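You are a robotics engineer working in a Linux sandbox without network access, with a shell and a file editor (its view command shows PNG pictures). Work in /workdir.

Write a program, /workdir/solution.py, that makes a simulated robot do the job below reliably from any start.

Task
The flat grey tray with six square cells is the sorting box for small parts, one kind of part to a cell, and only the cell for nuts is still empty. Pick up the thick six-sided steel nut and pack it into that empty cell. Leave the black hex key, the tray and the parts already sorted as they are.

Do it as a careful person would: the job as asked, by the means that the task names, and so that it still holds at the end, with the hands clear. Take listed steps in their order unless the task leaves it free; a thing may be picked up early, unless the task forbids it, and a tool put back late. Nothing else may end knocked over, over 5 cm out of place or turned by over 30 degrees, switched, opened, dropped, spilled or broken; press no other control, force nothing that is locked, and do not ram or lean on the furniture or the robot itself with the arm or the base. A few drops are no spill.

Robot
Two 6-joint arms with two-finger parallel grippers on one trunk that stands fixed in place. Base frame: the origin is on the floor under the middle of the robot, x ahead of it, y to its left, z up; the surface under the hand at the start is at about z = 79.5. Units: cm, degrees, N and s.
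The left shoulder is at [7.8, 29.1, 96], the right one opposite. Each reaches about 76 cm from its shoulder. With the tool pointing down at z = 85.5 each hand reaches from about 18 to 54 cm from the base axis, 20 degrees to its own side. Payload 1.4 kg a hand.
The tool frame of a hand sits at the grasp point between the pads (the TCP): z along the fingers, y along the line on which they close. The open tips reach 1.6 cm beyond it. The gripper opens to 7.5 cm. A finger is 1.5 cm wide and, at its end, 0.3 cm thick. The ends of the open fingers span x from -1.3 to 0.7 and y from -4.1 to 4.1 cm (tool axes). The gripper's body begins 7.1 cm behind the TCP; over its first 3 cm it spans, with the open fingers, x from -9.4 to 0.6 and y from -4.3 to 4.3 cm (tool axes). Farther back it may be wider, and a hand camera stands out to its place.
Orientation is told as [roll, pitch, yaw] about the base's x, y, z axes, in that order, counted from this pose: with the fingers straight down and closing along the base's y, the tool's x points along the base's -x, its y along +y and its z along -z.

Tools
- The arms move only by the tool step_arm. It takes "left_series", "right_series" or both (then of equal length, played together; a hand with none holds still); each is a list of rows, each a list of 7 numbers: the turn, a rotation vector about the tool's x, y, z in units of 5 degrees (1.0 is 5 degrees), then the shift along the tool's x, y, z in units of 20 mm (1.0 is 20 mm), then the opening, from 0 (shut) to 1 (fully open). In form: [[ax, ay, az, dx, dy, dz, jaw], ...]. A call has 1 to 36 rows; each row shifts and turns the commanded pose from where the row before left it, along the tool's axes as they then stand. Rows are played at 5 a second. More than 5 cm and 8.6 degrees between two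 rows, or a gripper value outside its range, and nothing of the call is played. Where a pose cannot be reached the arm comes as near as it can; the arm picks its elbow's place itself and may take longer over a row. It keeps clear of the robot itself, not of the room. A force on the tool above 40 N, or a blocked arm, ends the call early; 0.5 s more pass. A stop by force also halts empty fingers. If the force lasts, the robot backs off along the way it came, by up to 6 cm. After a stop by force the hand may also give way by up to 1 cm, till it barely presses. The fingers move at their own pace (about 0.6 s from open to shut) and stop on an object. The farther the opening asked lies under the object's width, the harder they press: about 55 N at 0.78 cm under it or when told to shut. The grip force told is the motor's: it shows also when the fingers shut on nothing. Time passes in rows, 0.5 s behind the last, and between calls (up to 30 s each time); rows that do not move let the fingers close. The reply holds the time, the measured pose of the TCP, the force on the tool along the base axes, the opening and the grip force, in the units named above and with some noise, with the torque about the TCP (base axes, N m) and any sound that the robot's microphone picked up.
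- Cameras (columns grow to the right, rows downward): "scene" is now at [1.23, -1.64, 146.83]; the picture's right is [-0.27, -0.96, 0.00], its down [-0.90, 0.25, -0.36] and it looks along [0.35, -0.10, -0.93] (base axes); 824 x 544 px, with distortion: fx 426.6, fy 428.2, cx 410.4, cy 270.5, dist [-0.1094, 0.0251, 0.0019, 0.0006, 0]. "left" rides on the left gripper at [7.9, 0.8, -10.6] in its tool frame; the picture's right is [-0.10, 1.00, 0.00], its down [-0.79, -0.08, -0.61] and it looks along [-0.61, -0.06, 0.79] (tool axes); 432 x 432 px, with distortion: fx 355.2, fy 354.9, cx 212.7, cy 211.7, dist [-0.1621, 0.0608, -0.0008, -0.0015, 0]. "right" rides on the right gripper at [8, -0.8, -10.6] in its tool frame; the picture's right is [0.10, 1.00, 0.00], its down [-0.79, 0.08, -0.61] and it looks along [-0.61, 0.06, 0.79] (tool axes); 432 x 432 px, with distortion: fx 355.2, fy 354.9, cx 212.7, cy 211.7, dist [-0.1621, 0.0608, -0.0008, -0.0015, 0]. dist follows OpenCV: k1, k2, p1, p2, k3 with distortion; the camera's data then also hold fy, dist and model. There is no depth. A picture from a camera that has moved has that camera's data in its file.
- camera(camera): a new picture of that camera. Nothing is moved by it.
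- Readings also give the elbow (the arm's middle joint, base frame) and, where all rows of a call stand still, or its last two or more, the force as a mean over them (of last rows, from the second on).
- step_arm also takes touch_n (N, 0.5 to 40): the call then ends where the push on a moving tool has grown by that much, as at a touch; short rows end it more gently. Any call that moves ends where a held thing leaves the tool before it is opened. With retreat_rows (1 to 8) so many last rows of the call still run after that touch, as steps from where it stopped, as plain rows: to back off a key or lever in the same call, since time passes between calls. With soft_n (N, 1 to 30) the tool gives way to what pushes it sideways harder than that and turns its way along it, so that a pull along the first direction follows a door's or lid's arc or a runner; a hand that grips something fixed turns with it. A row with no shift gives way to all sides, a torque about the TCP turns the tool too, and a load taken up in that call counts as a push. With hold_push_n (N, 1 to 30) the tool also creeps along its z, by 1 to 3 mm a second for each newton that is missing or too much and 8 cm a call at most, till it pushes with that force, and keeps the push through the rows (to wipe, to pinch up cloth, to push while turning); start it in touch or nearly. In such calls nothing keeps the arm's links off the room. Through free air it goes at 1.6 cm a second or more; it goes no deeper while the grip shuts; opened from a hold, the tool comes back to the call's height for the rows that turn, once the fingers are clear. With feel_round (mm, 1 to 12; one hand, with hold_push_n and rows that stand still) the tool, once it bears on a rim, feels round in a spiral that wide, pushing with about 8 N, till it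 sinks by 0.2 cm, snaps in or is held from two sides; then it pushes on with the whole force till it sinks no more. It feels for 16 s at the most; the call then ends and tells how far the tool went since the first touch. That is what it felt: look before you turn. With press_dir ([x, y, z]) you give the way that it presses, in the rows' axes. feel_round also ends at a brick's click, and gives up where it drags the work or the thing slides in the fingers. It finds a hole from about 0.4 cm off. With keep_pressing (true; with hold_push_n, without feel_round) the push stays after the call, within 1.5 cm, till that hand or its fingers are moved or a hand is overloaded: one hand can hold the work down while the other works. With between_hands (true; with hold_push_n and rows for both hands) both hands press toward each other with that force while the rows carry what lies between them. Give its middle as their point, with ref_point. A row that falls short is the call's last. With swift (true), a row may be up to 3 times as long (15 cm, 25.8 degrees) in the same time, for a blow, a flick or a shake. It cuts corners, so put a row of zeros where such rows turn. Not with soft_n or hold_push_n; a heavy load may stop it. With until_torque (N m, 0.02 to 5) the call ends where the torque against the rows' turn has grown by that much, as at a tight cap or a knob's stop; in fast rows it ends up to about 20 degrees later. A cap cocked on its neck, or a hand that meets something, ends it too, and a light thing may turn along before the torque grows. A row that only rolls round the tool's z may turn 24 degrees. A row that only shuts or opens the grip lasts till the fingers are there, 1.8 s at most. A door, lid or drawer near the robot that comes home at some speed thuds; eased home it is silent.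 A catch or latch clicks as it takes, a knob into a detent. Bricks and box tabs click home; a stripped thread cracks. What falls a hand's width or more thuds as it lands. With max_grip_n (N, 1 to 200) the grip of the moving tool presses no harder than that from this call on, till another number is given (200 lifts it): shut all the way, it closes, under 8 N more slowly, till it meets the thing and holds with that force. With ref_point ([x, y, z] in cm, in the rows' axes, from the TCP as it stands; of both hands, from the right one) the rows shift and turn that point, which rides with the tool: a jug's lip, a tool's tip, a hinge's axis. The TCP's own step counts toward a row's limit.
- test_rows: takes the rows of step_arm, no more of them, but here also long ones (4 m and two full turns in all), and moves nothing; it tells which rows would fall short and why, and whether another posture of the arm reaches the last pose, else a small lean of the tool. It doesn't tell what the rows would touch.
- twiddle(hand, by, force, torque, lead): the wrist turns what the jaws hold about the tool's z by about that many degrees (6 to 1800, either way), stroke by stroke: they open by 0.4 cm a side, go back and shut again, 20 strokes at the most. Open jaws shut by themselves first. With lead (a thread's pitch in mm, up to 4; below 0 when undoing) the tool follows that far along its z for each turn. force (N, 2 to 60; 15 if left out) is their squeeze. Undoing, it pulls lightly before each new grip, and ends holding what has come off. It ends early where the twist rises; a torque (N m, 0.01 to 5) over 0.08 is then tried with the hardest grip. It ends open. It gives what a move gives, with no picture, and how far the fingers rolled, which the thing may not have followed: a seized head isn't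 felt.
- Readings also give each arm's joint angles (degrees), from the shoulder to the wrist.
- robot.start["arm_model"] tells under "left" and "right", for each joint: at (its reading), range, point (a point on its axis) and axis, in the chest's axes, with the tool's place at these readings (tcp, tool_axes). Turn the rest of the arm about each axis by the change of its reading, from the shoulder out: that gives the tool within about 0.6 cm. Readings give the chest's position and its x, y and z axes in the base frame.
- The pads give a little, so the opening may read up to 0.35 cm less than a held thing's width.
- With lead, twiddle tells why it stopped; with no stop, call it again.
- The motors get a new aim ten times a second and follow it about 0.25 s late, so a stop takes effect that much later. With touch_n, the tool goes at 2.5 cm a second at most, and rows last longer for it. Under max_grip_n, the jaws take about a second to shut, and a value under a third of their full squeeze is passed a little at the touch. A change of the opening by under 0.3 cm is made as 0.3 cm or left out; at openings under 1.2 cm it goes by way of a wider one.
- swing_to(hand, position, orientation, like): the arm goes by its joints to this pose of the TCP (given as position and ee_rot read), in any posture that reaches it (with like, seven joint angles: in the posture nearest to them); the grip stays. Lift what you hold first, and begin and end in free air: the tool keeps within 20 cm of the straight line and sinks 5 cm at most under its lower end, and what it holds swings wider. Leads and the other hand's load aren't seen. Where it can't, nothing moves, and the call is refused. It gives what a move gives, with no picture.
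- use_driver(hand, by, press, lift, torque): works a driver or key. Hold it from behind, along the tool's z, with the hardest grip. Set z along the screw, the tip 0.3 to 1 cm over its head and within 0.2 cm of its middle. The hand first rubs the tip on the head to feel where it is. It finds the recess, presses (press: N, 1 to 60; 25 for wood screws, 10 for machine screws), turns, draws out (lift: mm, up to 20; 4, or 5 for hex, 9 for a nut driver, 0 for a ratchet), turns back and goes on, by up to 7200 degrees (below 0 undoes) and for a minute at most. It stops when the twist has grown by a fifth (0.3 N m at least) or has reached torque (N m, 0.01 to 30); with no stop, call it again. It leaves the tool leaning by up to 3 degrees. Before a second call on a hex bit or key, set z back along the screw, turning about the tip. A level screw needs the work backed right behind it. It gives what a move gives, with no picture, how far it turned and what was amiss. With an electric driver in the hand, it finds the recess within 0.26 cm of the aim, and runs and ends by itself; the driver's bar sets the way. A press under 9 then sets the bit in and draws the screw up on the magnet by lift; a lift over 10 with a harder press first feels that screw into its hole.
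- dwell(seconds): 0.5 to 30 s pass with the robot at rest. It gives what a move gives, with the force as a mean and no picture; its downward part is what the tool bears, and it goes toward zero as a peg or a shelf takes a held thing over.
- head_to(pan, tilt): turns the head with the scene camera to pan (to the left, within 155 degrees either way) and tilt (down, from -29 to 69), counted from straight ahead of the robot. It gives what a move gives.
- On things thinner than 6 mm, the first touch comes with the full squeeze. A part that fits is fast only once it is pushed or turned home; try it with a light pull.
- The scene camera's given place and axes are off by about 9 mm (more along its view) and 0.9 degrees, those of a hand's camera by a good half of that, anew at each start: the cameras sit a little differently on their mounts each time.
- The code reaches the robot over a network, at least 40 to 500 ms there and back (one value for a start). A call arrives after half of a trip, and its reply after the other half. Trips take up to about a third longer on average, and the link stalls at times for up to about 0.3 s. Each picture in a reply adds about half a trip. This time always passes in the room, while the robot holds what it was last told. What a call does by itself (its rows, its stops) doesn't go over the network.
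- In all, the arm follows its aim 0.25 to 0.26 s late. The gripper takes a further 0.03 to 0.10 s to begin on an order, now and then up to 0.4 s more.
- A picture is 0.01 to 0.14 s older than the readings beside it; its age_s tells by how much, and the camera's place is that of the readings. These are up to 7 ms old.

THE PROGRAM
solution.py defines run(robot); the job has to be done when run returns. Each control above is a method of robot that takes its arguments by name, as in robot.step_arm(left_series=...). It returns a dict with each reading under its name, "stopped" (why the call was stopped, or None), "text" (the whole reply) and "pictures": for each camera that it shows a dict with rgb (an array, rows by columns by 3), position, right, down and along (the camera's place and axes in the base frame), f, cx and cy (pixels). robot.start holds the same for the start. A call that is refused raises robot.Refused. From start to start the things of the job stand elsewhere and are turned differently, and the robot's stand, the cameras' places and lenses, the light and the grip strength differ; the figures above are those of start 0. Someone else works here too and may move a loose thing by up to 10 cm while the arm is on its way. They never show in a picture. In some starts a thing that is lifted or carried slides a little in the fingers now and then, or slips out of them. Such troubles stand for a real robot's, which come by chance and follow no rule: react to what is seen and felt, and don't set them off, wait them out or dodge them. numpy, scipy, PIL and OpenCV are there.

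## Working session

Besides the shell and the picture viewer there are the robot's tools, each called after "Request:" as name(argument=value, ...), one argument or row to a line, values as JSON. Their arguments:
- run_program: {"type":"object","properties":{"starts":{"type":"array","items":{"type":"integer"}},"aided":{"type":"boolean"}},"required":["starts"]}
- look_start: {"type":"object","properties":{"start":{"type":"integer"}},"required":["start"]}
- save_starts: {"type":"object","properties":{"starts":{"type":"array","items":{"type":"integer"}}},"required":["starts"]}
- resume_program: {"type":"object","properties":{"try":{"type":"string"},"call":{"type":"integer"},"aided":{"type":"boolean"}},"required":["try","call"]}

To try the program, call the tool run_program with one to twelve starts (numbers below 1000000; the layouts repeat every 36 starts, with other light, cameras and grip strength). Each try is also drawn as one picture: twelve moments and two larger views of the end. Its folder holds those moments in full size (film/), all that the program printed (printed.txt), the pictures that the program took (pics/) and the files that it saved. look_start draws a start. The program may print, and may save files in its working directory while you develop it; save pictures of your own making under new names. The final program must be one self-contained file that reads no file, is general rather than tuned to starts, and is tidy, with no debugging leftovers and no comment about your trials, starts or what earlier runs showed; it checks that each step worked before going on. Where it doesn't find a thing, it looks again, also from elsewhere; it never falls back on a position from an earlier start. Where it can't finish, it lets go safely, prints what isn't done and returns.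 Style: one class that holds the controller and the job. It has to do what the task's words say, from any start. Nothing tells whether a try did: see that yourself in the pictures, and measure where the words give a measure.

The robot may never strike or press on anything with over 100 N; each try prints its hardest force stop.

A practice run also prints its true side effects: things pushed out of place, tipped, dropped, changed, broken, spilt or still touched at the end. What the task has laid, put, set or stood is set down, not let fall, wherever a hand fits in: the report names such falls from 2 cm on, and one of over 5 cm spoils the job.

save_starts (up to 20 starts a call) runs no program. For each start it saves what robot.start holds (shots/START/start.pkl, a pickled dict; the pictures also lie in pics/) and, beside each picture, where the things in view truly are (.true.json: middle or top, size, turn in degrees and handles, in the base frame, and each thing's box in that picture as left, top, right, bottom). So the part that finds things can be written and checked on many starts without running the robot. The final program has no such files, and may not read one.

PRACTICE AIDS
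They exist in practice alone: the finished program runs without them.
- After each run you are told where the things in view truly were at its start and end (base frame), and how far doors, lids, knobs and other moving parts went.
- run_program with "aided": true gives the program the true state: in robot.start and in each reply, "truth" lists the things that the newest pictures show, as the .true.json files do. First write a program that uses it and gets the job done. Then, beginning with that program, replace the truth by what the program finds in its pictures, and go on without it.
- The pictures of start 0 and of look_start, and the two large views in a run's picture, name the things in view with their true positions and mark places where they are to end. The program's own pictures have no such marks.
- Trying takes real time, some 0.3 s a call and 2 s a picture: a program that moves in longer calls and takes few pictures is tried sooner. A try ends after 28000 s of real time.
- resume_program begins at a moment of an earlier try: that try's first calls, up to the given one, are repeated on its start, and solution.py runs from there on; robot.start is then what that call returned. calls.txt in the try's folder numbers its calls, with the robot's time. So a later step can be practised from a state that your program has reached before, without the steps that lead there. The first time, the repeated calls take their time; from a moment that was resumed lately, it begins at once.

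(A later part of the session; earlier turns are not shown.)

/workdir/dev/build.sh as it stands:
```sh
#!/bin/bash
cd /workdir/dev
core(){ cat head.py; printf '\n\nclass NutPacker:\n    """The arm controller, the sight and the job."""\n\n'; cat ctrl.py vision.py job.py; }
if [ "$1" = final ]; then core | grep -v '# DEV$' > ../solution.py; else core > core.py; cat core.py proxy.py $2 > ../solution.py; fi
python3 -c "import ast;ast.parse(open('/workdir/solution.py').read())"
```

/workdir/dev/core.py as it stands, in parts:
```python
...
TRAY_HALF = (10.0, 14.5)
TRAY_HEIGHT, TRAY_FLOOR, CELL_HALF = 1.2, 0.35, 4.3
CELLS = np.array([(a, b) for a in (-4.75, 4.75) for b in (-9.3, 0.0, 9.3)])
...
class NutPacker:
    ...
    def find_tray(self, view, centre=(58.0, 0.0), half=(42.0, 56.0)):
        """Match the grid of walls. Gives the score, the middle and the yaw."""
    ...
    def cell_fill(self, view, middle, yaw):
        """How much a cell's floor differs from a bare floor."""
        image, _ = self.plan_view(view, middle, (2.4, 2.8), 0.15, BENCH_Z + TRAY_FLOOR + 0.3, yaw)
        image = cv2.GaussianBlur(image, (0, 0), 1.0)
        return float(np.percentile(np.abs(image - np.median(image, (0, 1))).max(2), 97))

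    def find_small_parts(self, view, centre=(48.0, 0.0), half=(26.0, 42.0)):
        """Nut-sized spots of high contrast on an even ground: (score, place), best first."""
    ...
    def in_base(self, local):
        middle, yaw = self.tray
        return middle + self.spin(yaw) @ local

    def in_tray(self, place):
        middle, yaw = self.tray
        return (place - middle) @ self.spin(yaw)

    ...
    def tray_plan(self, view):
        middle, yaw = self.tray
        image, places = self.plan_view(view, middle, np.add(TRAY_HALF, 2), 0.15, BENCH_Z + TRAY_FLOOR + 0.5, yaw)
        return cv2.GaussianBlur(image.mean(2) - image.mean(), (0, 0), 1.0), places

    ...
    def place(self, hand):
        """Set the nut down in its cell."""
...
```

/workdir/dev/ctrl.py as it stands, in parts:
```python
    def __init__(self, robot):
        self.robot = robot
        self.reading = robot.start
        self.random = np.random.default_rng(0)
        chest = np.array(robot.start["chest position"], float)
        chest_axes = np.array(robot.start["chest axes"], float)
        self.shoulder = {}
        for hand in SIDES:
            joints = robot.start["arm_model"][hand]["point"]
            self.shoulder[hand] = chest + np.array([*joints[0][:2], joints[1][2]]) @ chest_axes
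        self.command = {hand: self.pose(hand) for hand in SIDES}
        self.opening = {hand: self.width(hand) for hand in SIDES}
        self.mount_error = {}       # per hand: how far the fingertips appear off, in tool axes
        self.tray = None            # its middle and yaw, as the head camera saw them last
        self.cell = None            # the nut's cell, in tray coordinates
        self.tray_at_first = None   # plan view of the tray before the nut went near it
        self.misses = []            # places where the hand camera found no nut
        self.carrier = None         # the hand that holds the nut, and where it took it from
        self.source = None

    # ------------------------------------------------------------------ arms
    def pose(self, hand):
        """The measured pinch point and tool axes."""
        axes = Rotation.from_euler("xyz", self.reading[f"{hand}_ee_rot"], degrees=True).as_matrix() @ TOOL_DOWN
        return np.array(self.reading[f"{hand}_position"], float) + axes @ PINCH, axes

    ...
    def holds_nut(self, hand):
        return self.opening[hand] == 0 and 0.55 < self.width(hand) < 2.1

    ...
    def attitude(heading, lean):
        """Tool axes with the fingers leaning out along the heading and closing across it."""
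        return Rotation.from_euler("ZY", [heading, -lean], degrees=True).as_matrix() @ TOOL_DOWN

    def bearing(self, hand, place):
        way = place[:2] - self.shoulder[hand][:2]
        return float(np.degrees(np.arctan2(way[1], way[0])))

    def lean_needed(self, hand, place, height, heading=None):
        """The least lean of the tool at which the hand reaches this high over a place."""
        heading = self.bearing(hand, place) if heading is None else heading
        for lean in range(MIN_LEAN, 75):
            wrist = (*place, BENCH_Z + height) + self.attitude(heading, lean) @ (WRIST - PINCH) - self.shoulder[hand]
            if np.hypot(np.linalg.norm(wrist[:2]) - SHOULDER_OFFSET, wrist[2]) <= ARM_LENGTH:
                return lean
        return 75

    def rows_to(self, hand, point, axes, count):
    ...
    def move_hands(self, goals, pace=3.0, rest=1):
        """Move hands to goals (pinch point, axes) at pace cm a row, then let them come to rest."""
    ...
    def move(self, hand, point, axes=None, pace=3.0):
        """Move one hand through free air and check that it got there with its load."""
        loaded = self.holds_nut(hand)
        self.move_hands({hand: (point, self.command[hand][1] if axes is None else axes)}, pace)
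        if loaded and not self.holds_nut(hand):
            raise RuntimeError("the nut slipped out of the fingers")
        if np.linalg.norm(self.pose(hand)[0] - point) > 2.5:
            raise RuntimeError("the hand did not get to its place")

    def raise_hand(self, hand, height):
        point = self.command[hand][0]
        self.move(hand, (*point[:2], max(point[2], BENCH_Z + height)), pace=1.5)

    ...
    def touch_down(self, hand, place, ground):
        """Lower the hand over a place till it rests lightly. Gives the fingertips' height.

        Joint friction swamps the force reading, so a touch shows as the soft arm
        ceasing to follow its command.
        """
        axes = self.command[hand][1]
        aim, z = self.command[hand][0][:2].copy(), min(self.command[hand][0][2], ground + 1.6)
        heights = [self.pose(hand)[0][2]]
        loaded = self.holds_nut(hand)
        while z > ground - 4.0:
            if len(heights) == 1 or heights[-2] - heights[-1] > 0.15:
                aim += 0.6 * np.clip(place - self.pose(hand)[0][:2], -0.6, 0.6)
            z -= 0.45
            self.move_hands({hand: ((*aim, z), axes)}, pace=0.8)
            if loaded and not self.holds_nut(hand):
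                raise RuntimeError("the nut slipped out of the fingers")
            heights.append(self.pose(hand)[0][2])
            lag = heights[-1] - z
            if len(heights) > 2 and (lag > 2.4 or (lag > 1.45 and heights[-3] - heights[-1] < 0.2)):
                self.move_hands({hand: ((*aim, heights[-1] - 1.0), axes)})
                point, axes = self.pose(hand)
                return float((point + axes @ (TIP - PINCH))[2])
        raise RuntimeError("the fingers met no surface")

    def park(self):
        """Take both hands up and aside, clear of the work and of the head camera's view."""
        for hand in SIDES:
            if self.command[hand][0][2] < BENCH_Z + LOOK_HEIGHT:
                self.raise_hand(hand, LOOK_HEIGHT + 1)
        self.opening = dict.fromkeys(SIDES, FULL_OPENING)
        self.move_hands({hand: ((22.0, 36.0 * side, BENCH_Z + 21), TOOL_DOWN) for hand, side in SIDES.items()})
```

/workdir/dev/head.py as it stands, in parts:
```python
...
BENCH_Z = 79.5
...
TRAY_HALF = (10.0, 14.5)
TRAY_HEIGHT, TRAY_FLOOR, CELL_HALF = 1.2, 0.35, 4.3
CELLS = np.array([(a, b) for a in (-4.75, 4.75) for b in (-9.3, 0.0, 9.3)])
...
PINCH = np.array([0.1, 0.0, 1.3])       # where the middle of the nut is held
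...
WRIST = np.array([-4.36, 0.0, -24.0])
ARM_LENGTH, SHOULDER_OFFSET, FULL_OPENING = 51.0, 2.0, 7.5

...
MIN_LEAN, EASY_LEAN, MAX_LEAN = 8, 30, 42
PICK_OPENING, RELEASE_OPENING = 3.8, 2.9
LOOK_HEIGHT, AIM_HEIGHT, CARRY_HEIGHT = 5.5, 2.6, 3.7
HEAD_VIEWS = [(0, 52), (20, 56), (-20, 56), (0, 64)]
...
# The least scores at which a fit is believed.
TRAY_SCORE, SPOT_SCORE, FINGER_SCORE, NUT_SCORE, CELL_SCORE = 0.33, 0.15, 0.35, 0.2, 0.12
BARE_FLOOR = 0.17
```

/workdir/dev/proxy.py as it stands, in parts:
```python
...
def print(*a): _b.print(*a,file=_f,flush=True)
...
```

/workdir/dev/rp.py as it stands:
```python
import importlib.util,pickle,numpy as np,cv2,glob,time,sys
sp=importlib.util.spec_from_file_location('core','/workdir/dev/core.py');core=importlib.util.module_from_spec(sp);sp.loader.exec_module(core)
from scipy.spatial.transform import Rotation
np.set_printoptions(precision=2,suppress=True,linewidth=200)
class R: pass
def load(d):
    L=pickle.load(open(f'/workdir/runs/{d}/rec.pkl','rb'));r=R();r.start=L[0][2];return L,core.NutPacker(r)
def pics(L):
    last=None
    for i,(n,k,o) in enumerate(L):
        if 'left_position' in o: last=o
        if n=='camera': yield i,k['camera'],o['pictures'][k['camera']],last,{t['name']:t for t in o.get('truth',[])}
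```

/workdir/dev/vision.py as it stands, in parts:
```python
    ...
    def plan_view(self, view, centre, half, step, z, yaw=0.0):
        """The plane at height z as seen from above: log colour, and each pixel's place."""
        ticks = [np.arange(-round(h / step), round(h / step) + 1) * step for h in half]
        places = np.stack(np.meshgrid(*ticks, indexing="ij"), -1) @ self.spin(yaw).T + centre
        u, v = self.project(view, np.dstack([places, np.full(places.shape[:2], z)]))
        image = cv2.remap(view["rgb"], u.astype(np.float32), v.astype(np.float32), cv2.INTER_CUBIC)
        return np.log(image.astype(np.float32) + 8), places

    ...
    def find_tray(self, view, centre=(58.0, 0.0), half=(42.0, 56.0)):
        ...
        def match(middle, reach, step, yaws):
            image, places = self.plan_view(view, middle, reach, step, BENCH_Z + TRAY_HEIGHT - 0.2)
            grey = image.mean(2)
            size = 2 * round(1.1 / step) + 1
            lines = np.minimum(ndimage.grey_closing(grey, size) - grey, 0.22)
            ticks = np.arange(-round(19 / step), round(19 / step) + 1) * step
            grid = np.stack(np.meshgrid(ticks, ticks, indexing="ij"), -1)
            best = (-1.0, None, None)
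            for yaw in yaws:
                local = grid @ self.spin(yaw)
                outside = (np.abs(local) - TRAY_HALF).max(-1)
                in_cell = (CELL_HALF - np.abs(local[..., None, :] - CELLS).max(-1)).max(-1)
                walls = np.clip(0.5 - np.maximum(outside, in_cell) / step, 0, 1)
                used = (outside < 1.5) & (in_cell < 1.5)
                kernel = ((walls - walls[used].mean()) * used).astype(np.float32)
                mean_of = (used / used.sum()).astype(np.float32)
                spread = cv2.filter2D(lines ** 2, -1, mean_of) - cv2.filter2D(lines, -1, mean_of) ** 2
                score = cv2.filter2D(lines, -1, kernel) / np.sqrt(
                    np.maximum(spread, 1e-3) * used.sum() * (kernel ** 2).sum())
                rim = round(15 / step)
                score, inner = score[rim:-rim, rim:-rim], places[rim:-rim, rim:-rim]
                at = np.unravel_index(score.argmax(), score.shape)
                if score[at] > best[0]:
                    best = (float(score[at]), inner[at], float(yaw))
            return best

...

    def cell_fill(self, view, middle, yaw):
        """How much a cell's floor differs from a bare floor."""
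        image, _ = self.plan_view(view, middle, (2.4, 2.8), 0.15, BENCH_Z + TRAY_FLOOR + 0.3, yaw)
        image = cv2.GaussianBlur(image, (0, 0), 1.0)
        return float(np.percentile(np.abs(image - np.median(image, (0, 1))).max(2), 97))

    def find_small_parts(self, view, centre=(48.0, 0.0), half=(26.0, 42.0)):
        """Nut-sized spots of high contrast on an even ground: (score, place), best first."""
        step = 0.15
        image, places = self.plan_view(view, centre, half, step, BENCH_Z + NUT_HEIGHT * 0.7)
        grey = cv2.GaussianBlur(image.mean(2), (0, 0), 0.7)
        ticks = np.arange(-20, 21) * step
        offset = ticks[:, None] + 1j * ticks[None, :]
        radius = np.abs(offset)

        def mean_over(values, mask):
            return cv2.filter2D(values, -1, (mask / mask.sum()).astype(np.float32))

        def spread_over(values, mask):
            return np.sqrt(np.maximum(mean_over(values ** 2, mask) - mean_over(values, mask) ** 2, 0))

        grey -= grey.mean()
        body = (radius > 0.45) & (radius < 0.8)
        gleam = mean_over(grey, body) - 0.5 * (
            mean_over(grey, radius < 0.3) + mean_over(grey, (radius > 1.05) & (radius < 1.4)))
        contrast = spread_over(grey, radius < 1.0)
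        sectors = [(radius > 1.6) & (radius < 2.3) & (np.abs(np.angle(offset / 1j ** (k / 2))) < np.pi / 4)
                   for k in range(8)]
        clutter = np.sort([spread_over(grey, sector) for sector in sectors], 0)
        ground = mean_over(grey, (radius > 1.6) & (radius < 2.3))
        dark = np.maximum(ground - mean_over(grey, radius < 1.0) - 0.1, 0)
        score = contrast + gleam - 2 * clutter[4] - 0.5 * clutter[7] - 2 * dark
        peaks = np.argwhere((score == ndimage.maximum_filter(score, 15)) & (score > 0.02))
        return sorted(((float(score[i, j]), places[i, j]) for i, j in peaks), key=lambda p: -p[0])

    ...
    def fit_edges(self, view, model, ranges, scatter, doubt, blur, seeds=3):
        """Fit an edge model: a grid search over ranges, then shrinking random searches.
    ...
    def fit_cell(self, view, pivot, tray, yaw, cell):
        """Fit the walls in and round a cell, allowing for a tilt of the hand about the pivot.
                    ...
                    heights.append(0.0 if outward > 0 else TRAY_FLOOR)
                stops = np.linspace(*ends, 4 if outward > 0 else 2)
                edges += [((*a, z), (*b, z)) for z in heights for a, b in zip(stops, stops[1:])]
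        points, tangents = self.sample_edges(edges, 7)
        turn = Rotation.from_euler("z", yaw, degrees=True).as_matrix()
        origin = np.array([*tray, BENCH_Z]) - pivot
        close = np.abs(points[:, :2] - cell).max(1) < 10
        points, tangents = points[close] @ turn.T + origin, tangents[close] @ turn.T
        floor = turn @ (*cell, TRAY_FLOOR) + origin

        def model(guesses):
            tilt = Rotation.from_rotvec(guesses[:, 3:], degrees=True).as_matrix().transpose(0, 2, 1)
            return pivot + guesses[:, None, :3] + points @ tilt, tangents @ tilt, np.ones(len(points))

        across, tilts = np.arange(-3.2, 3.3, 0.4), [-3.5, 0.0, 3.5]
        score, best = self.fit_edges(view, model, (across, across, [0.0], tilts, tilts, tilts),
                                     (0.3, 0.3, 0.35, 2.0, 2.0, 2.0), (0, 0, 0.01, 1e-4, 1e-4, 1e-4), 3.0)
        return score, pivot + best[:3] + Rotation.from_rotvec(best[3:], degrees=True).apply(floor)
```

```bash
cd /workdir/dev && cat > t9.py <<'E'
from rp import *
from core import *
def change(self, view, before):
    now, places = self.tray_plan(view)
    before=before[5:-5,5:-5]
    match = cv2.matchTemplate(now, before, cv2.TM_CCOEFF_NORMED)
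    row,col=np.unravel_index(match.argmax(), match.shape)
    w=np.s_[row:row+before.shape[0],col:col+before.shape[1]]
    now,places=now[w],places[w]
    ch = np.maximum(now - ndimage.maximum_filter(before, 3), ndimage.minimum_filter(before, 3) - now)
    ch = cv2.GaussianBlur(np.maximum(ch, 0), (0, 0), 0.55 / 0.15)
    ch[(np.abs(self.in_tray(places)) > np.add(TRAY_HALF, 0.3)).any(2)] = 0
    inc=np.abs(self.in_tray(places)-self.cell).max(2)<CELL_HALF-0.5
    a=ch*inc;b=ch*~inc
    f=lambda c:(round(float(c.max()),3),self.in_tray(places[np.unravel_index(c.argmax(),c.shape)]))
    return row,col,round(float(match.max()),2),f(a),f(b)
for d in sys.argv[1:]:
    L,P=load(d);before=None;n=0
    for i,c,p,last,tr in pics(L):
        if c!='scene': continue
        n+=1
        if n>6: break
        s,m,y=P.find_tray(p);P.tray=m,y;P.cell=CELLS[1]
        if before is None: before=P.tray_plan(p)[0];continue
        print(d,i,last['head pan, tilt'],round(s,2),m,y,*change(P,p,before),round(P.cell_fill(p,P.in_base(P.cell),y),2))
E
python3 t9.py $(cd ../runs; ls -d 007*)
```

```text
007_start0 8 [0.0, 51.9] 0.49 [52.6  3.8] 0.5 5 5 1.0 (0.002, array([-4.5 ,  0.45])) (0.005, array([ -2.7, -13.2])) 0.05
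007_start0 41 [0.0, 51.9] 0.49 [52.6  3.8] 0.5 5 5 0.99 (0.286, array([-3.9,  0.3])) (0.005, array([ -2.55, -13.05])) 0.3
007_start1 36 [0.1, 52.0] 0.64 [56.8 -2. ] -0.5 5 5 0.99 (0.245, array([-3.75,  0.3 ])) (0.035, array([ 8.55, 12.9 ])) 0.29
007_start10 36 [0.0, 52.1] 0.61 [59.6  2. ] 0.0 5 5 0.99 (0.243, array([-3.6 ,  0.15])) (0.009, array([5.4 , 5.55])) 0.23
007_start11 5 [20.1, 56.1] 0.43 [62.4 -6.6] -0.5 4 5 0.97 (0.028, array([-8.4,  0.3])) (0.091, array([ 5.25, -3.3 ])) 0.06
007_start11 8 [0.0, 52.0] 0.42 [62.6 -6.2] -1.0 5 5 0.98 (0.02, array([-4.2 , -3.75])) (0.067, array([ 8.4 , -4.95])) 0.06
007_start11 11 [0.0, 52.0] 0.43 [62.6 -6.2] -1.0 5 5 0.98 (0.019, array([-1.05, -3.75])) (0.065, array([ 8.4 , -4.95])) 0.07
007_start11 14 [0.0, 52.0] 0.42 [62.6 -6.2] -1.0 5 5 0.98 (0.02, array([-1.05, -3.75])) (0.061, array([ 8.4, -5.1])) 0.07
007_start11 17 [0.0, 52.0] 0.42 [62.6 -6.2] -1.0 5 5 0.98 (0.02, array([-1.05, -3.75])) (0.065, array([ 8.4 , -4.95])) 0.07
007_start2 46 [0.1, 52.1] 0.53 [55.2  4.4] 0.5 5 5 0.99 (0.34, array([-3.75,  0.15])) (0.009, array([ 0.15, -7.65])) 0.32
007_start3 44 [0.1, 51.9] 0.61 [63.8  0.4] 0.0 5 5 0.97 (0.261, array([-3.45,  0.15])) (0.031, array([9.6, 7.5])) 0.33
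007_start4 34 [-0.1, 52.0] 0.64 [63.8 -4. ] 0.5 5 5 0.99 (0.279, array([-2.85,  0.45])) (0.024, array([-10.2,  13.5])) 0.3
007_start5 35 [0.0, 52.0] 0.54 [58.  -3.2] -0.5 5 5 0.99 (0.27, array([-3.75, -0.3 ])) (0.017, array([-9.75, -3.6 ])) 0.34
007_start6 11 [0.0, 52.0] 0.56 [ 67.8 -11.6] -0.5 5 6 1.0 (0.008, array([-3.75,  0.9 ])) (0.018, array([ 2.7 , -0.45])) 0.04
007_start6 13 [20.0, 55.9] 0.54 [ 67.4 -10.8] -0.5 6 5 0.96 (0.024, array([-8.55, -0.3 ])) (0.113, array([ 9. , -3.9])) 0.05
007_start6 16 [-0.1, 52.0] 0.54 [ 67.8 -11.4] -0.5 5 5 0.98 (0.015, array([-1.35,  3.75])) (0.063, array([ 8.7, -9. ])) 0.05
007_start6 19 [-0.1, 52.0] 0.54 [ 67.8 -11.4] -0.5 5 5 0.98 (0.016, array([-1.35,  3.75])) (0.055, array([-0.9 ,  6.75])) 0.04
007_start6 22 [-0.1, 52.0] 0.54 [ 67.8 -11.4] -0.5 5 5 0.98 (0.015, array([-5.55,  3.75])) (0.063, array([ 8.7 , -8.55])) 0.04
007_start7 8 [0.0, 52.1] 0.52 [ 69.4 -11. ] -0.5 5 5 1.0 (0.007, array([-6.15,  1.65])) (0.012, array([2.55, 1.2 ])) 0.06
007_start8 35 [0.0, 51.9] 0.62 [69.4 -3.2] -0.5 5 5 0.99 (0.291, array([-4.65, -0.3 ])) (0.012, array([-9.45, -5.1 ])) 0.32
007_start9 35 [-0.1, 51.9] 0.53 [60.2 -7.2] -0.5 5 7 0.87 (0.348, array([-3.45,  0.6 ])) (0.132, array([-9.75, 13.8 ])) 0.36
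```

```bash
cd /workdir/dev && cat t1.py vis.py && python3 t1.py 2>&1 | cut -c1-200; grep -h -A12 '"ring gauge"' ../shots/17/pics/000_scene.true.json | tr -d ' \n' | cut -c1-300
```

```text
from vis import *
for i in range(40):
    s,th=shot(i);p=s['pictures']['scene'];t0=time.time()
    sc,m,y=v.find_tray(p);t1=time.time()
    w=np.array(th['middle front tray well']['top'][:2])+[4.7,0];n=np.array(th['nut']['centre'][:2])
    c=v.find_small_parts(p);t2=time.time()
    k=[j for j,(a,b) in enumerate(c) if np.linalg.norm(b-n)<3]
    oth=[(round(a,2),b.round(0).tolist()) for j,(a,b) in enumerate(c) if j not in k[:1]][:2]
    print(i,'tray %.2f'%sc,m-w,y,'| nut',(k[0],round(c[k[0]][0],2),c[k[0]][1]-n) if k else None,oth)
print(t1-t0,t2-t1)
exec(open('/workdir/dev/head.py').read()+'\nclass V:\n    random=np.random.default_rng(0)\n'+open('/workdir/dev/vision.py').read())
import pickle,json,time
np.set_printoptions(precision=2,suppress=True,linewidth=200)
v=V()
def load(d): return pickle.load(open(f'/workdir/runs/{d}/log.pkl','rb'))
def pose(r,h): return np.array(r[h+'_position']),Rotation.from_euler('xyz',r[h+'_ee_rot'],degrees=True).as_matrix()@TOOL_DOWN
def shot(i):
    s=pickle.load(open(f'/workdir/shots/{i}/start.pkl','rb'));th={}
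    for c in('scene','left','right'):
        for t in json.load(open(f'/workdir/shots/{i}/pics/000_{c}.true.json'))['things']: th.setdefault(t['name'],t)
    return s,th
0 tray 0.43 [-2.2 -1. ] 0.5 | nut (0, 0.65, array([-1.05, -0.45])) [(0.41, [52.0, 20.0]), (0.39, [74.0, -16.0])]
1 tray 0.37 [-0.5 -2.2] -1.0 | nut (0, 0.52, array([ 0.25, -1.25])) [(0.35, [22.0, 38.0]), (0.26, [40.0, -16.0])]
2 tray 0.41 [ 0. -1.] 0.5 | nut (0, 0.75, array([ 0.2 , -0.65])) [(0.47, [43.0, -30.0]), (0.35, [39.0, 13.0])]
3 tray 0.38 [0.  0.2] 0.0 | nut (0, 0.78, array([0.65, 0.8 ])) [(0.27, [42.0, -3.0]), (0.26, [46.0, -8.0])]
4 tray 0.42 [-0.6  0.4] 0.5 | nut (0, 0.63, array([-0.4,  1. ])) [(0.4, [57.0, -12.0]), (0.3, [41.0, 14.0])]
5 tray 0.27 [-1.9 15.2] -90.5 | nut (0, 0.87, array([2.4, 1.7])) [(0.48, [74.0, 32.0]), (0.46, [22.0, 31.0])]
6 tray 0.34 [ 2.4 -1.7] -0.5 | nut None [(0.65, [54.0, 5.0]), (0.32, [42.0, -24.0])]
7 tray 0.41 [-0.6  1.7] -0.5 | nut (0, 0.57, array([0.4 , 1.85])) [(0.25, [37.0, 38.0]), (0.24, [54.0, -20.0])]
8 tray 0.30 [4.2 0.7] 1.5 | nut (0, 0.81, array([-0.3,  1.1])) [(0.32, [51.0, 21.0]), (0.3, [46.0, 33.0])]
9 tray 0.21 [-11.6 -30.6] 0.0 | nut (0, 0.99, array([-0.15, -1.35])) [(0.31, [41.0, -29.0]), (0.3, [39.0, 21.0])]
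10 tray 0.46 [-0.2  0.4] 0.0 | nut (5, 0.2, array([0.7 , 1.15])) [(0.36, [46.0, -5.0]), (0.27, [34.0, -5.0])]
11 tray 0.36 [-2.   0.1] -1.0 | nut (0, 0.54, array([-0.9,  0.6])) [(0.47, [70.0, 1.0]), (0.46, [49.0, 8.0])]
12 tray 0.34 [5.2 4.6] -89.0 | nut (3, 0.45, array([1.15, 0.5 ])) [(0.66, [22.0, 16.0]), (0.56, [38.0, 38.0])]
13 tray 0.40 [-0.6  9.3] 0.0 | nut (0, 0.51, array([0.25, 0.4 ])) [(0.28, [43.0, 34.0]), (0.24, [71.0, -10.0])]
14 tray 0.33 [-0.6  1.2] 0.5 | nut (7, 0.16, array([-0.05,  1.45])) [(0.33, [37.0, -18.0]), (0.24, [40.0, 12.0])]
15 tray 0.32 [-11.6   8.6] 0.0 | nut (0, 0.68, array([-1.1 ,  0.05])) [(0.43, [58.0, 24.0]), (0.4, [51.0, 18.0])]
16 tray 0.30 [5.8 4.1] -89.5 | nut (0, 0.66, array([1.9, 0.3])) [(0.59, [58.0, 35.0]), (0.38, [42.0, 29.0])]
17 tray 0.39 [1.2 0.2] 0.5 | nut (0, 0.58, array([1.85, 0.8 ])) [(0.35, [41.0, -10.0]), (0.33, [36.0, 11.0])]
18 tray 0.30 [0.6 9.3] 0.5 | nut (0, 0.75, array([1.35, 0.3 ])) [(0.39, [22.0, -9.0]), (0.37, [54.0, -17.0])]
19 tray 0.25 [0.3 0.4] -0.5 | nut (0, 0.85, array([0.65, 1.  ])) [(0.38, [59.0, 33.0]), (0.37, [48.0, 3.0])]
20 tray 0.35 [4.3 2.4] 89.0 | nut (0, 0.74, array([ 0.6 , -1.15])) [(0.29, [51.0, 20.0]), (0.28, [65.0, 42.0])]
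21 tray 0.51 [-1.3 -0.6] 0.0 | nut (0, 0.69, array([-0.55,  0.05])) [(0.36, [56.0, 19.0]), (0.35, [53.0, 21.0])]
22 tray 0.49 [ 0.1 -1. ] 0.5 | nut (0, 0.6, array([ 0.6 , -0.45])) [(0.37, [42.0, -14.0]), (0.32, [50.0, -6.0])]
23 tray 0.44 [-2.   1.6] 0.0 | nut (0, 0.61, array([-1.25,  2.1 ])) [(0.33, [54.0, 17.0]), (0.29, [39.0, -21.0])]
24 tray 0.44 [ 0.4 -0.2] 0.5 | nut (0, 0.6, array([1.15, 0.3 ])) [(0.28, [41.0, 18.0]), (0.27, [74.0, 41.0])]
25 tray 0.33 [5.2 4. ] -90.0 | nut (0, 0.9, array([ 1.35, -0.05])) [(0.51, [68.0, -3.0]), (0.4, [63.0, 36.0])]
26 tray 0.45 [3.3 3.8] -91.0 | nut (0, 0.68, array([-0.1, -0.1])) [(0.26, [22.0, -4.0]), (0.24, [44.0, 24.0])]
27 tray 0.32 [-12.3  37. ] 0.0 | nut (0, 0.71, array([-0.5, -0.2])) [(0.32, [34.0, -3.0]), (0.26, [46.0, 7.0])]
28 tray 0.43 [ 1.4 -0.8] -1.0 | nut (0, 0.94, array([1.35, 0.45])) [(0.34, [55.0, 25.0]), (0.34, [46.0, -26.0])]
29 tray 0.30 [-13.9 -35. ] -0.5 | nut (0, 0.77, array([-0.8,  0.8])) [(0.38, [55.0, 21.0]), (0.35, [33.0, -3.0])]
30 tray 0.54 [ 0.4 -0.1] -0.5 | nut (0, 0.65, array([0.25, 0.45])) [(0.3, [55.0, -16.0]), (0.26, [40.0, -26.0])]
31 tray 0.40 [-1.4 -2.2] 0.0 | nut (0, 0.5, array([ 0.15, -1.25])) [(0.3, [41.0, -16.0]), (0.23, [55.0, 15.0])]
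32 tray 0.33 [-1.1  1.4] -1.0 | nut (0, 0.55, array([-0.1,  1.9])) [(0.46, [50.0, 8.0]), (0.34, [67.0, 11.0])]
33 tray 0.25 [-22.7 -30.2] 0.0 | nut (0, 0.81, array([0.8, 0.4])) [(0.42, [42.0, -5.0]), (0.36, [55.0, 24.0])]
34 tray 0.30 [-1.2 -1. ] -1.0 | nut (0, 0.78, array([-0.1, -0.8])) [(0.45, [51.0, 22.0]), (0.31, [48.0, -6.0])]
35 tray 0.31 [ 2.6 -1.1] -0.5 | nut (0, 0.68, array([ 2.35, -0.15])) [(0.34, [22.0, 39.0]), (0.34, [45.0, -17.0])]
36 tray 0.36 [ 1. -2.] -2.0 | nut (0, 0.53, array([ 1.35, -1.05])) [(0.36, [54.0, 21.0]), (0.32, [39.0, 18.0])]
37 tray 0.26 [-7.1 14.8] -91.0 | nut (0, 1.09, array([2.05, 1.45])) [(0.48, [22.0, 26.0]), (0.37, [56.0, 35.0])]
38 tray 0.51 [-2.2 -2.4] 0.0 | nut (0, 0.58, array([-1.3 , -1.55])) [(0.31, [43.0, 30.0]), (0.3, [40.0, 15.0])]
39 tray 0.58 [0.  0.8] -0.5 | nut (0, 0.64, array([0.8 , 1.25])) [(0.33, [42.0, 39.0]), (0.23, [54.0, 26.0])]
0.9756217002868652 0.20974278450012207
{"time_s":0.0,"things":[{"name":"nut","centre":[49.9,2.8,79.9],"size":[1.9,1.6,0.8],"yaw":-3.0,"tilt":0,"foot_top_z":[79.5,80.3],"box":[382,302,391,312]},{"name":"middlefronttraywell","top":[60.1,0.0,79.8],"size":[8.6,8.6],"yaw":-90.0},{"name":"hexkey","centre":[45.3,-13.7,79.9],"size":[10.8,4.4,0.8
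```

```bash
cd /workdir/dev && cat > t10.py <<'E'
from rp import *
from core import *
ims=[]
for d in sys.argv[1:]:
    L,P=load(d);n=0
    for i,c,p,last,tr in pics(L):
        if c!='scene': continue
        n+=1
        if n>(2 if d.endswith('t11') else 1): break
        s,m,y=P.find_tray(p);P.tray=m,y
        sp=[(round(a,2),b.round(1).tolist()) for a,b in P.find_small_parts(p) if (np.abs(P.in_tray(b))>TRAY_HALF).any()][:4]
        print(d,round(s,2),tr.get('nut',{}).get('centre'),sp)
        if d.endswith('t11'): ims.append(p['rgb'])
if ims: cv2.imwrite('/tmp/a.png',cv2.cvtColor(np.hstack(ims),cv2.COLOR_RGB2BGR))
E
python3 t10.py $(cd ../runs; ls -d 007*)
```

```text
007_start0 0.49 [33.6, 2.7, 79.9] [(0.76, [33.0, 2.0]), (0.3, [35.2, -7.5]), (0.26, [31.6, -18.8]), (0.23, [73.4, 25.0])]
007_start1 0.64 [40.4, 14.6, 79.9] [(0.66, [40.5, 13.4]), (0.46, [22.0, 36.8]), (0.12, [65.2, 29.8]), (0.11, [74.0, -38.1])]
007_start10 0.61 [40.4, -1.3, 79.9] [(0.54, [40.8, 0.0]), (0.25, [36.0, -15.6]), (0.1, [22.0, 40.9]), (0.08, [72.3, 17.2])]
007_start11 0.44 [52.5, -4.2, 79.9] [(0.32, [51.3, -3.8]), (0.32, [50.1, -3.6]), (0.27, [39.6, -11.2]), (0.19, [47.0, -28.6])]
007_start11 0.43 [52.5, -4.2, 79.9] [(0.24, [39.3, -11.5]), (0.24, [49.8, -3.9]), (0.23, [51.0, -4.0]), (0.16, [71.7, 25.6])]
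007_start2 0.53 [42.7, 3.2, 79.9] [(0.64, [42.8, 3.0]), (0.24, [40.6, -7.5]), (0.19, [67.0, -26.4]), (0.17, [40.4, -10.6])]
007_start3 0.61 [44.2, 4.9, 79.9] [(0.69, [45.0, 5.7]), (0.29, [24.2, -5.2]), (0.26, [38.1, 39.9]), (0.09, [49.0, -11.5])]
007_start4 0.65 [39.1, 1.4, 79.9] [(0.66, [38.2, 2.0]), (0.23, [39.9, -11.7]), (0.19, [74.0, -36.0]), (0.14, [73.2, 27.0])]
007_start5 0.54 [39.9, 10.6, 79.9] [(0.69, [41.6, 12.8]), (0.26, [22.5, -5.6]), (0.11, [23.1, 36.4]), (0.07, [41.2, -9.4])]
007_start6 0.57 [51.1, 5.6, 79.9] [(0.51, [54.3, 5.4]), (0.19, [22.0, -8.2]), (0.16, [43.0, -17.6]), (0.13, [73.2, 29.2])]
007_start7 0.51 [44.9, 1.9, 79.9] [(0.5, [45.2, 3.6]), (0.23, [37.2, 38.7]), (0.23, [45.9, -15.2]), (0.21, [23.7, -5.6])]
007_start8 0.62 [43.5, 9.7, 79.9] [(0.59, [43.6, 11.0]), (0.26, [23.1, -2.7]), (0.22, [45.6, -6.0]), (0.07, [48.0, -17.1])]
007_start9 0.53 [45.6, 0.3, 79.9] [(0.62, [46.0, -1.2]), (0.3, [23.7, -8.4]), (0.23, [72.6, -38.6]), (0.21, [46.0, -19.0])]
```

View /tmp/a.png

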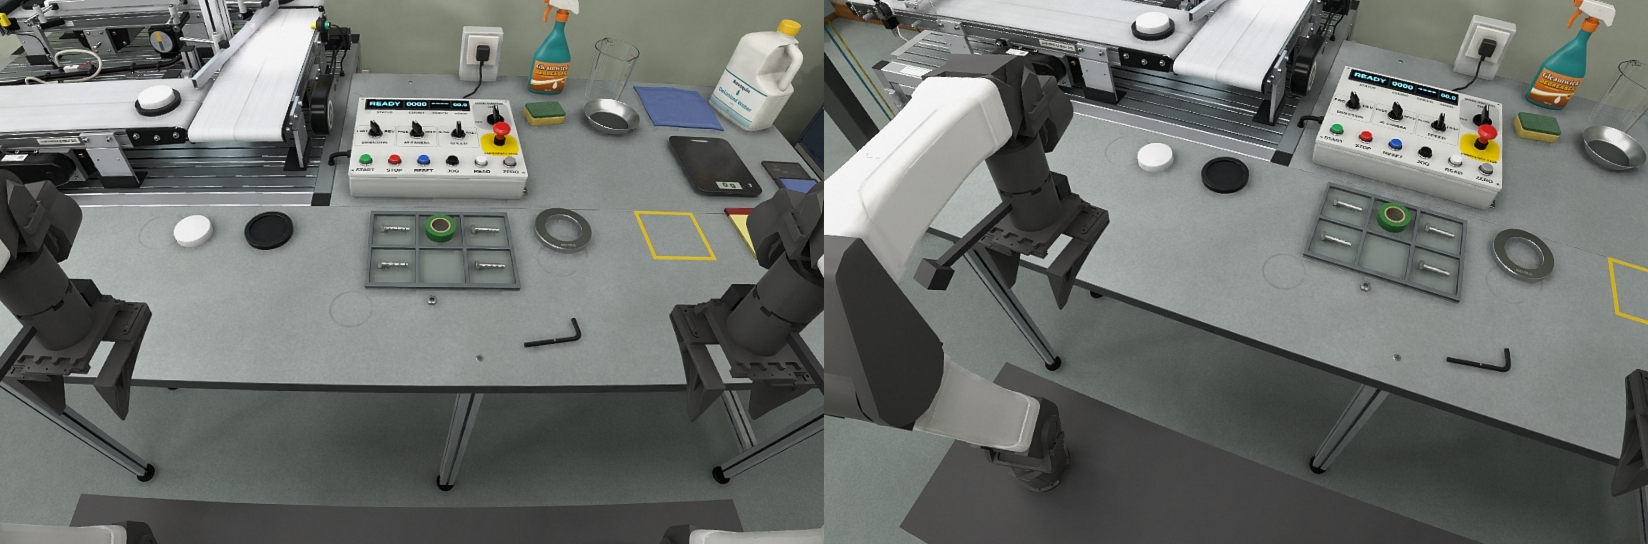

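```bash
cd /workdir/dev && cp -r /workdir/dev /tmp/dev_backup1 && python3 - <<'E'
import re
def sub(f,a,b):
    s=open(f).read(); assert s.count(a)==1,(f,a,s.count(a)); open(f,'w').write(s.replace(a,b))
# head
sub('head.py','TRAY_HEIGHT, TRAY_FLOOR, CELL_HALF = 1.2, 0.35, 4.3','TRAY_HEIGHT, TRAY_FLOOR, CELL_HALF = 1.07, 0.4, 4.32')
sub('head.py','ARM_LENGTH, SHOULDER_OFFSET, FULL_OPENING = 51.0, 2.0, 7.5','''ARM_LENGTH = 50.1                       # shoulder to wrist, with the elbow still well bent
SHOULDER_OFFSET, FULL_OPENING = 2.0, 7.5''')
sub('head.py','LOOK_HEIGHT, AIM_HEIGHT, CARRY_HEIGHT = 5.5, 2.6, 3.7','LOOK_HEIGHT, AIM_HEIGHT, CARRY_HEIGHT = 6.0, 2.8, 4.2')
sub('head.py','''TRAY_SCORE, SPOT_SCORE, FINGER_SCORE, NUT_SCORE, CELL_SCORE = 0.33, 0.15, 0.35, 0.2, 0.12
BARE_FLOOR = 0.17''','''TRAY_SCORE, SPOT_SCORE, CHANGE_SCORE = 0.33, 0.12, 0.12
FINGER_SCORE, NUT_SCORE, CELL_SCORE = 0.35, 0.28, 0.17
BARE_FLOOR = 0.17                       # the most that an empty cell's floor may vary''')
# ctrl
sub('ctrl.py','''        self.misses = []  ''','''        self.overview = None        # the newest head camera picture that shows the tray
        self.misses = []  ''')
sub('ctrl.py','''        self.carrier = None         # the hand that holds the nut, and where it took it from
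        self.source = None
''','''        self.source = None          # where the nut was last picked up
        self.reach_margin = 6       # lean kept in reserve when a hand is chosen
''')
sub('ctrl.py','''    def lean_needed(self, hand, place, height, heading=None):
        """The least lean of the tool at which the hand reaches this high over a place."""
        heading = self.bearing(hand, place) if heading is None else heading
        for lean in range(MIN_LEAN, 75):
            wrist = (*place, BENCH_Z + height) + self.attitude(heading, lean) @ (WRIST - PINCH) - self.shoulder[hand]
            if np.hypot(np.linalg.norm(wrist[:2]) - SHOULDER_OFFSET, wrist[2]) <= ARM_LENGTH:
                return lean
        return 75
''','''    def overreach(self, hand, point, axes):
        """How far out a pose lies beyond the arm's reach, as a horizontal vector."""
        wrist = point + axes @ (WRIST - PINCH) - self.shoulder[hand]
        reach = SHOULDER_OFFSET + np.sqrt(max(ARM_LENGTH ** 2 - wrist[2] ** 2, 0))
        return np.append(wrist[:2] * max(1 - reach / np.linalg.norm(wrist[:2]), 0), 0)

    def lean_needed(self, hand, place, height, heading=None):
        """The least lean of the tool at which the hand reaches this high over a place."""
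        heading = self.bearing(hand, place) if heading is None else heading
        for lean in range(MIN_LEAN, 75):
            if not self.overreach(hand, (*place, BENCH_Z + height), self.attitude(heading, lean)).any():
                return lean
        return 75
''')
sub('ctrl.py','''        """Move one hand through free air and check that it got there with its load."""
        loaded = self.holds_nut(hand)
        self.move_hands({hand: (point, self.command[hand][1] if axes is None else axes)}, pace)
''','''        """Move one hand through free air, as near to a point as it reaches, and check it and its load."""
        axes = self.command[hand][1] if axes is None else axes
        point = point - self.overreach(hand, point, axes)
        loaded = self.holds_nut(hand)
        self.move_hands({hand: (point, axes)}, pace)
''')
sub('ctrl.py','''        if np.linalg.norm(self.pose(hand)[0] - point) > 2.5:''','''        if np.linalg.norm(self.pose(hand)[0] - point) > 3.0:''')
sub('ctrl.py','ground + 1.6)','ground + 2.0)')
sub('ctrl.py','''            if self.command[hand][0][2] < BENCH_Z + LOOK_HEIGHT:
                self.raise_hand(hand, LOOK_HEIGHT + 1)''','''            if self.command[hand][0][2] < BENCH_Z + LOOK_HEIGHT - 1:
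                self.raise_hand(hand, LOOK_HEIGHT)''')
# vision
sub('vision.py','BENCH_Z + TRAY_HEIGHT - 0.2)','BENCH_Z + TRAY_HEIGHT)')
sub('vision.py','''    def cell_fill(self, view, middle, yaw):
        """How much a cell's floor differs from a bare floor."""
        image, _ = self.plan_view(view, middle, (2.4, 2.8), 0.15, BENCH_Z + TRAY_FLOOR + 0.3, yaw)
''','''    def floor_fill(self, view, middle, half, z, yaw):
        """How much a patch of a cell's floor differs from a bare floor."""
        image, _ = self.plan_view(view, middle, half, 0.15, z + 0.3, yaw)
''')
sub('vision.py','''        score = contrast + gleam - 2 * clutter[4] - 0.5 * clutter[7] - 2 * dark
''','''        off_bench = np.maximum(np.abs(ground - np.median(grey)) - 0.25, 0)
        score = contrast + gleam - 2 * clutter[4] - 0.5 * clutter[7] - 2 * dark - off_bench
''')
sub('vision.py','''        floor = turn @ (*cell, TRAY_FLOOR) + origin

''','''        floor = turn @ (*cell, TRAY_FLOOR) + origin
        sight = view["position"] - pivot - floor
        ways = np.array([(1, 0, 0), (0, 1, 0), sight / sight[2]])

''')
sub('vision.py','return pivot + guesses[:, None, :3] + points @ tilt,','return pivot + (guesses[:, :3] @ ways)[:, None] + points @ tilt,')
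sub('vision.py','''        across, tilts = np.arange(-3.2, 3.3, 0.4), [-3.5, 0.0, 3.5]
        score, best = self.fit_edges(view, model, (across, across, [0.0], tilts, tilts, tilts),
                                     (0.3, 0.3, 0.35, 2.0, 2.0, 2.0), (0, 0, 0.01, 1e-4, 1e-4, 1e-4), 3.0)
        return score, pivot + best[:3] + Rotation.from_rotvec(best[3:], degrees=True).apply(floor)''','''        across, tilts = np.arange(-4.4, 4.5, 0.4), [-4.0, 0.0, 4.0]
        score, best = self.fit_edges(view, model, (across, across, [0.0, 0.7, 1.4], tilts, tilts, tilts),
                                     (0.3, 0.3, 0.35, 2.0, 2.0, 2.0), (0, 0, 0.002, 1e-4, 1e-4, 1e-4), 3.0, seeds=5)
        return score, pivot + best[:3] @ ways + Rotation.from_rotvec(best[3:], degrees=True).apply(floor)
''')
E
tail -c 300 vision.py; cat > t11.py <<'E'
from rp import *
from core import *
A=pickle.load(open('cellpics.pkl','rb'))
L,P=load('007_start0')
for d,i,c,view,pt,ax,tr in A:
    cell=np.array(tr['middle front tray well'].get('centre',tr['middle front tray well'].get('top')));nut=np.array(tr['nut']['centre'])
    want=pt+(np.r_[cell[:2],79.85]-nut)
    t=time.time();o=[]
    for off in ((2.5,-2.5),(0,7),(7,0),(-7,-3)):
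        s,f=P.fit_cell(view,pt,want[:2]+off+[4.75,0],0.0,np.array([-4.75,0]))
        back=view['position'][:2]-f[:2];back/=np.linalg.norm(back)
        o.append((round(s,2),(f-want).round(1).tolist(),round(P.floor_fill(view,f[:2]+0.8*back,(1.6,1.6),f[2],0),2)))
    print(d[9:],round(np.degrees(np.arccos(-ax[2,2]))),(pt-want)[:2].round(1),*o,round((time.time()-t)/4,1))
E
./build.sh dev; python3 t11.py
```

```text
_edges(view, model, (across, across, [0.0, 0.7, 1.4], tilts, tilts, tilts),
                                     (0.3, 0.3, 0.35, 2.0, 2.0, 2.0), (0, 0, 0.002, 1e-4, 1e-4, 1e-4), 3.0, seeds=5)
        return score, pivot + best[:3] @ ways + Rotation.from_rotvec(best[3:], degrees=True).apply(floor)

0 9 [-1.6 -1.3] (0.33, [0.1, -0.1, 0.0], 0.11) (0.21, [0.2, 9.3, -0.3], 2.14) (0.19, [10.5, -0.2, -0.5], 0.85) (0.19, [-9.4, -0.0, -0.3], 3.1) 0.7
0 9 [ 0.1 -0.1] (0.35, [0.1, -0.0, -0.0], 0.15) (0.22, [0.3, 9.3, -0.5], 2.59) (0.24, [9.7, -0.1, 0.0], 0.76) (0.18, [-9.4, 0.0, -0.4], 0.32) 0.8
1 21 [-1.  -1.7] (0.28, [-0.2, 0.2, 0.2], 0.1) (0.16, [0.4, 9.4, -0.3], 2.92) (0.18, [9.8, -0.2, -0.0], 1.09) (0.15, [-9.9, -8.2, 0.2], 1.18) 0.8
1 21 [0. 0.] (0.27, [-0.3, 0.2, 0.1], 0.15) (0.17, [0.7, 9.3, -0.7], 1.75) (0.22, [8.8, -0.1, 0.2], 0.51) (0.22, [-0.9, 0.3, 0.3], 0.17) 0.8
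10 21 [-0.7  0.9] (0.28, [-0.0, -0.1, 0.0], 0.05) (0.17, [-0.0, 9.2, -0.5], 2.55) (0.21, [-0.4, 0.1, 0.5], 0.05) (0.22, [-0.9, 0.2, 0.3], 0.07) 0.9
10 23 [0.  0.5] (0.28, [-0.2, 0.1, 0.3], 0.09) (0.17, [-0.1, 9.2, -0.5], 2.13) (0.21, [9.3, 0.3, 0.2], 0.52) (0.21, [-0.6, 0.1, 0.1], 0.12) 0.8
2 9 [-0.2 -0.2] (0.28, [0.7, -0.4, 0.1], 0.13) (0.19, [0.8, 8.9, -0.2], 2.52) (0.23, [0.4, -0.3, 0.6], 0.14) (0.15, [-9.1, -0.4, 0.6], 3.05) 0.7
2 11 [ 0.1 -0.2] (0.27, [0.3, -0.2, -0.1], 0.13) (0.17, [0.1, 9.1, 0.1], 2.33) (0.2, [10.5, -0.3, -0.3], 0.88) (0.15, [-9.2, -0.3, -0.4], 3.03) 0.8
3 31 [-0.2  1. ] (0.35, [0.2, -0.1, 0.2], 0.04) (0.19, [1.1, 8.8, -1.3], 1.03) (0.32, [0.2, -0.1, 0.2], 0.04) (0.18, [-8.7, -0.5, -1.0], 3.17) 0.8
3 33 [0.3 0.6] (0.35, [0.1, -0.3, 0.1], 0.06) (0.19, [1.1, 8.7, -1.3], 2.79) (0.31, [0.4, -0.2, 0.0], 0.07) (0.22, [-1.4, 0.2, 0.7], 0.08) 0.7
4 27 [-1.5 -0.2] (0.36, [0.1, 0.1, 0.1], 0.18) (0.31, [-0.1, 9.5, 0.6], 0.55) (0.3, [-0.0, 0.1, 0.2], 0.19) (0.18, [-9.0, 0.2, -0.9], 3.27) 0.8
4 30 [-0.2  0.2] (0.33, [0.2, 0.1, -0.1], 0.16) (0.31, [-0.2, 9.3, 0.5], 0.54) (0.27, [0.1, 0.0, 0.1], 0.15) (0.23, [-1.1, -0.1, 0.4], 0.18) 0.7
5 25 [1.3 2.3] (0.26, [0.1, 0.0, -0.1], 0.06) (0.14, [0.6, 9.3, -0.6], 2.52) (0.22, [10.3, -0.2, -0.3], 0.42) (0.19, [-0.9, -0.0, -0.2], 0.05) 0.7
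5 25 [0.1 0.4] (0.27, [0.0, 0.1, 0.0], 0.14) (0.16, [0.5, 9.3, -0.6], 3.29) (0.25, [-0.1, 0.0, -0.1], 0.15) (0.22, [-0.7, -0.1, -0.4], 0.17) 0.8
7 32 [-2.2  0.9] (0.42, [-0.0, -0.0, 0.3], 0.93) (0.35, [0.1, 9.4, 0.4], 0.74) (0.37, [-0.4, -0.0, 0.5], 0.92) (0.19, [-8.0, 1.5, -2.0], 3.16) 0.8
7 37 [0.4 0.7] (0.35, [0.3, 0.1, -0.1], 0.09) (0.3, [1.3, 10.0, -0.2], 0.74) (0.33, [1.0, 0.1, -0.1], 0.09) (0.18, [-2.3, -0.1, 0.6], 0.11) 0.8
8 36 [-2.5  0.7] (0.35, [-0.3, -0.0, -0.1], 0.06) (0.37, [-0.3, 9.2, -0.1], 0.62) (0.27, [1.0, 0.0, -0.5], 0.06) (0.3, [-0.5, 0.0, -0.2], 0.06) 0.8
8 37 [-1.7 -0.5] (0.38, [-0.3, -0.1, -0.1], 0.08) (0.34, [0.0, 9.6, -0.3], 0.59) (0.27, [-0.1, -0.1, -0.1], 0.08) (0.31, [-0.4, -0.5, -0.0], 0.09) 0.7
9 17 [ 0.  -1.7] (0.36, [0.0, 0.2, -0.1], 0.07) (0.34, [-0.2, 9.4, 0.5], 0.55) (0.27, [-0.2, 0.0, 0.4], 0.07) (0.3, [-1.0, 0.0, 0.4], 0.08) 0.7
9 19 [ 0.1 -0.3] (0.38, [-0.1, 0.2, 0.1], 0.07) (0.37, [-0.2, 9.5, 0.4], 0.55) (0.33, [-0.1, 0.1, 0.1], 0.07) (0.3, [-1.3, -0.6, 0.9], 0.07) 0.8
```

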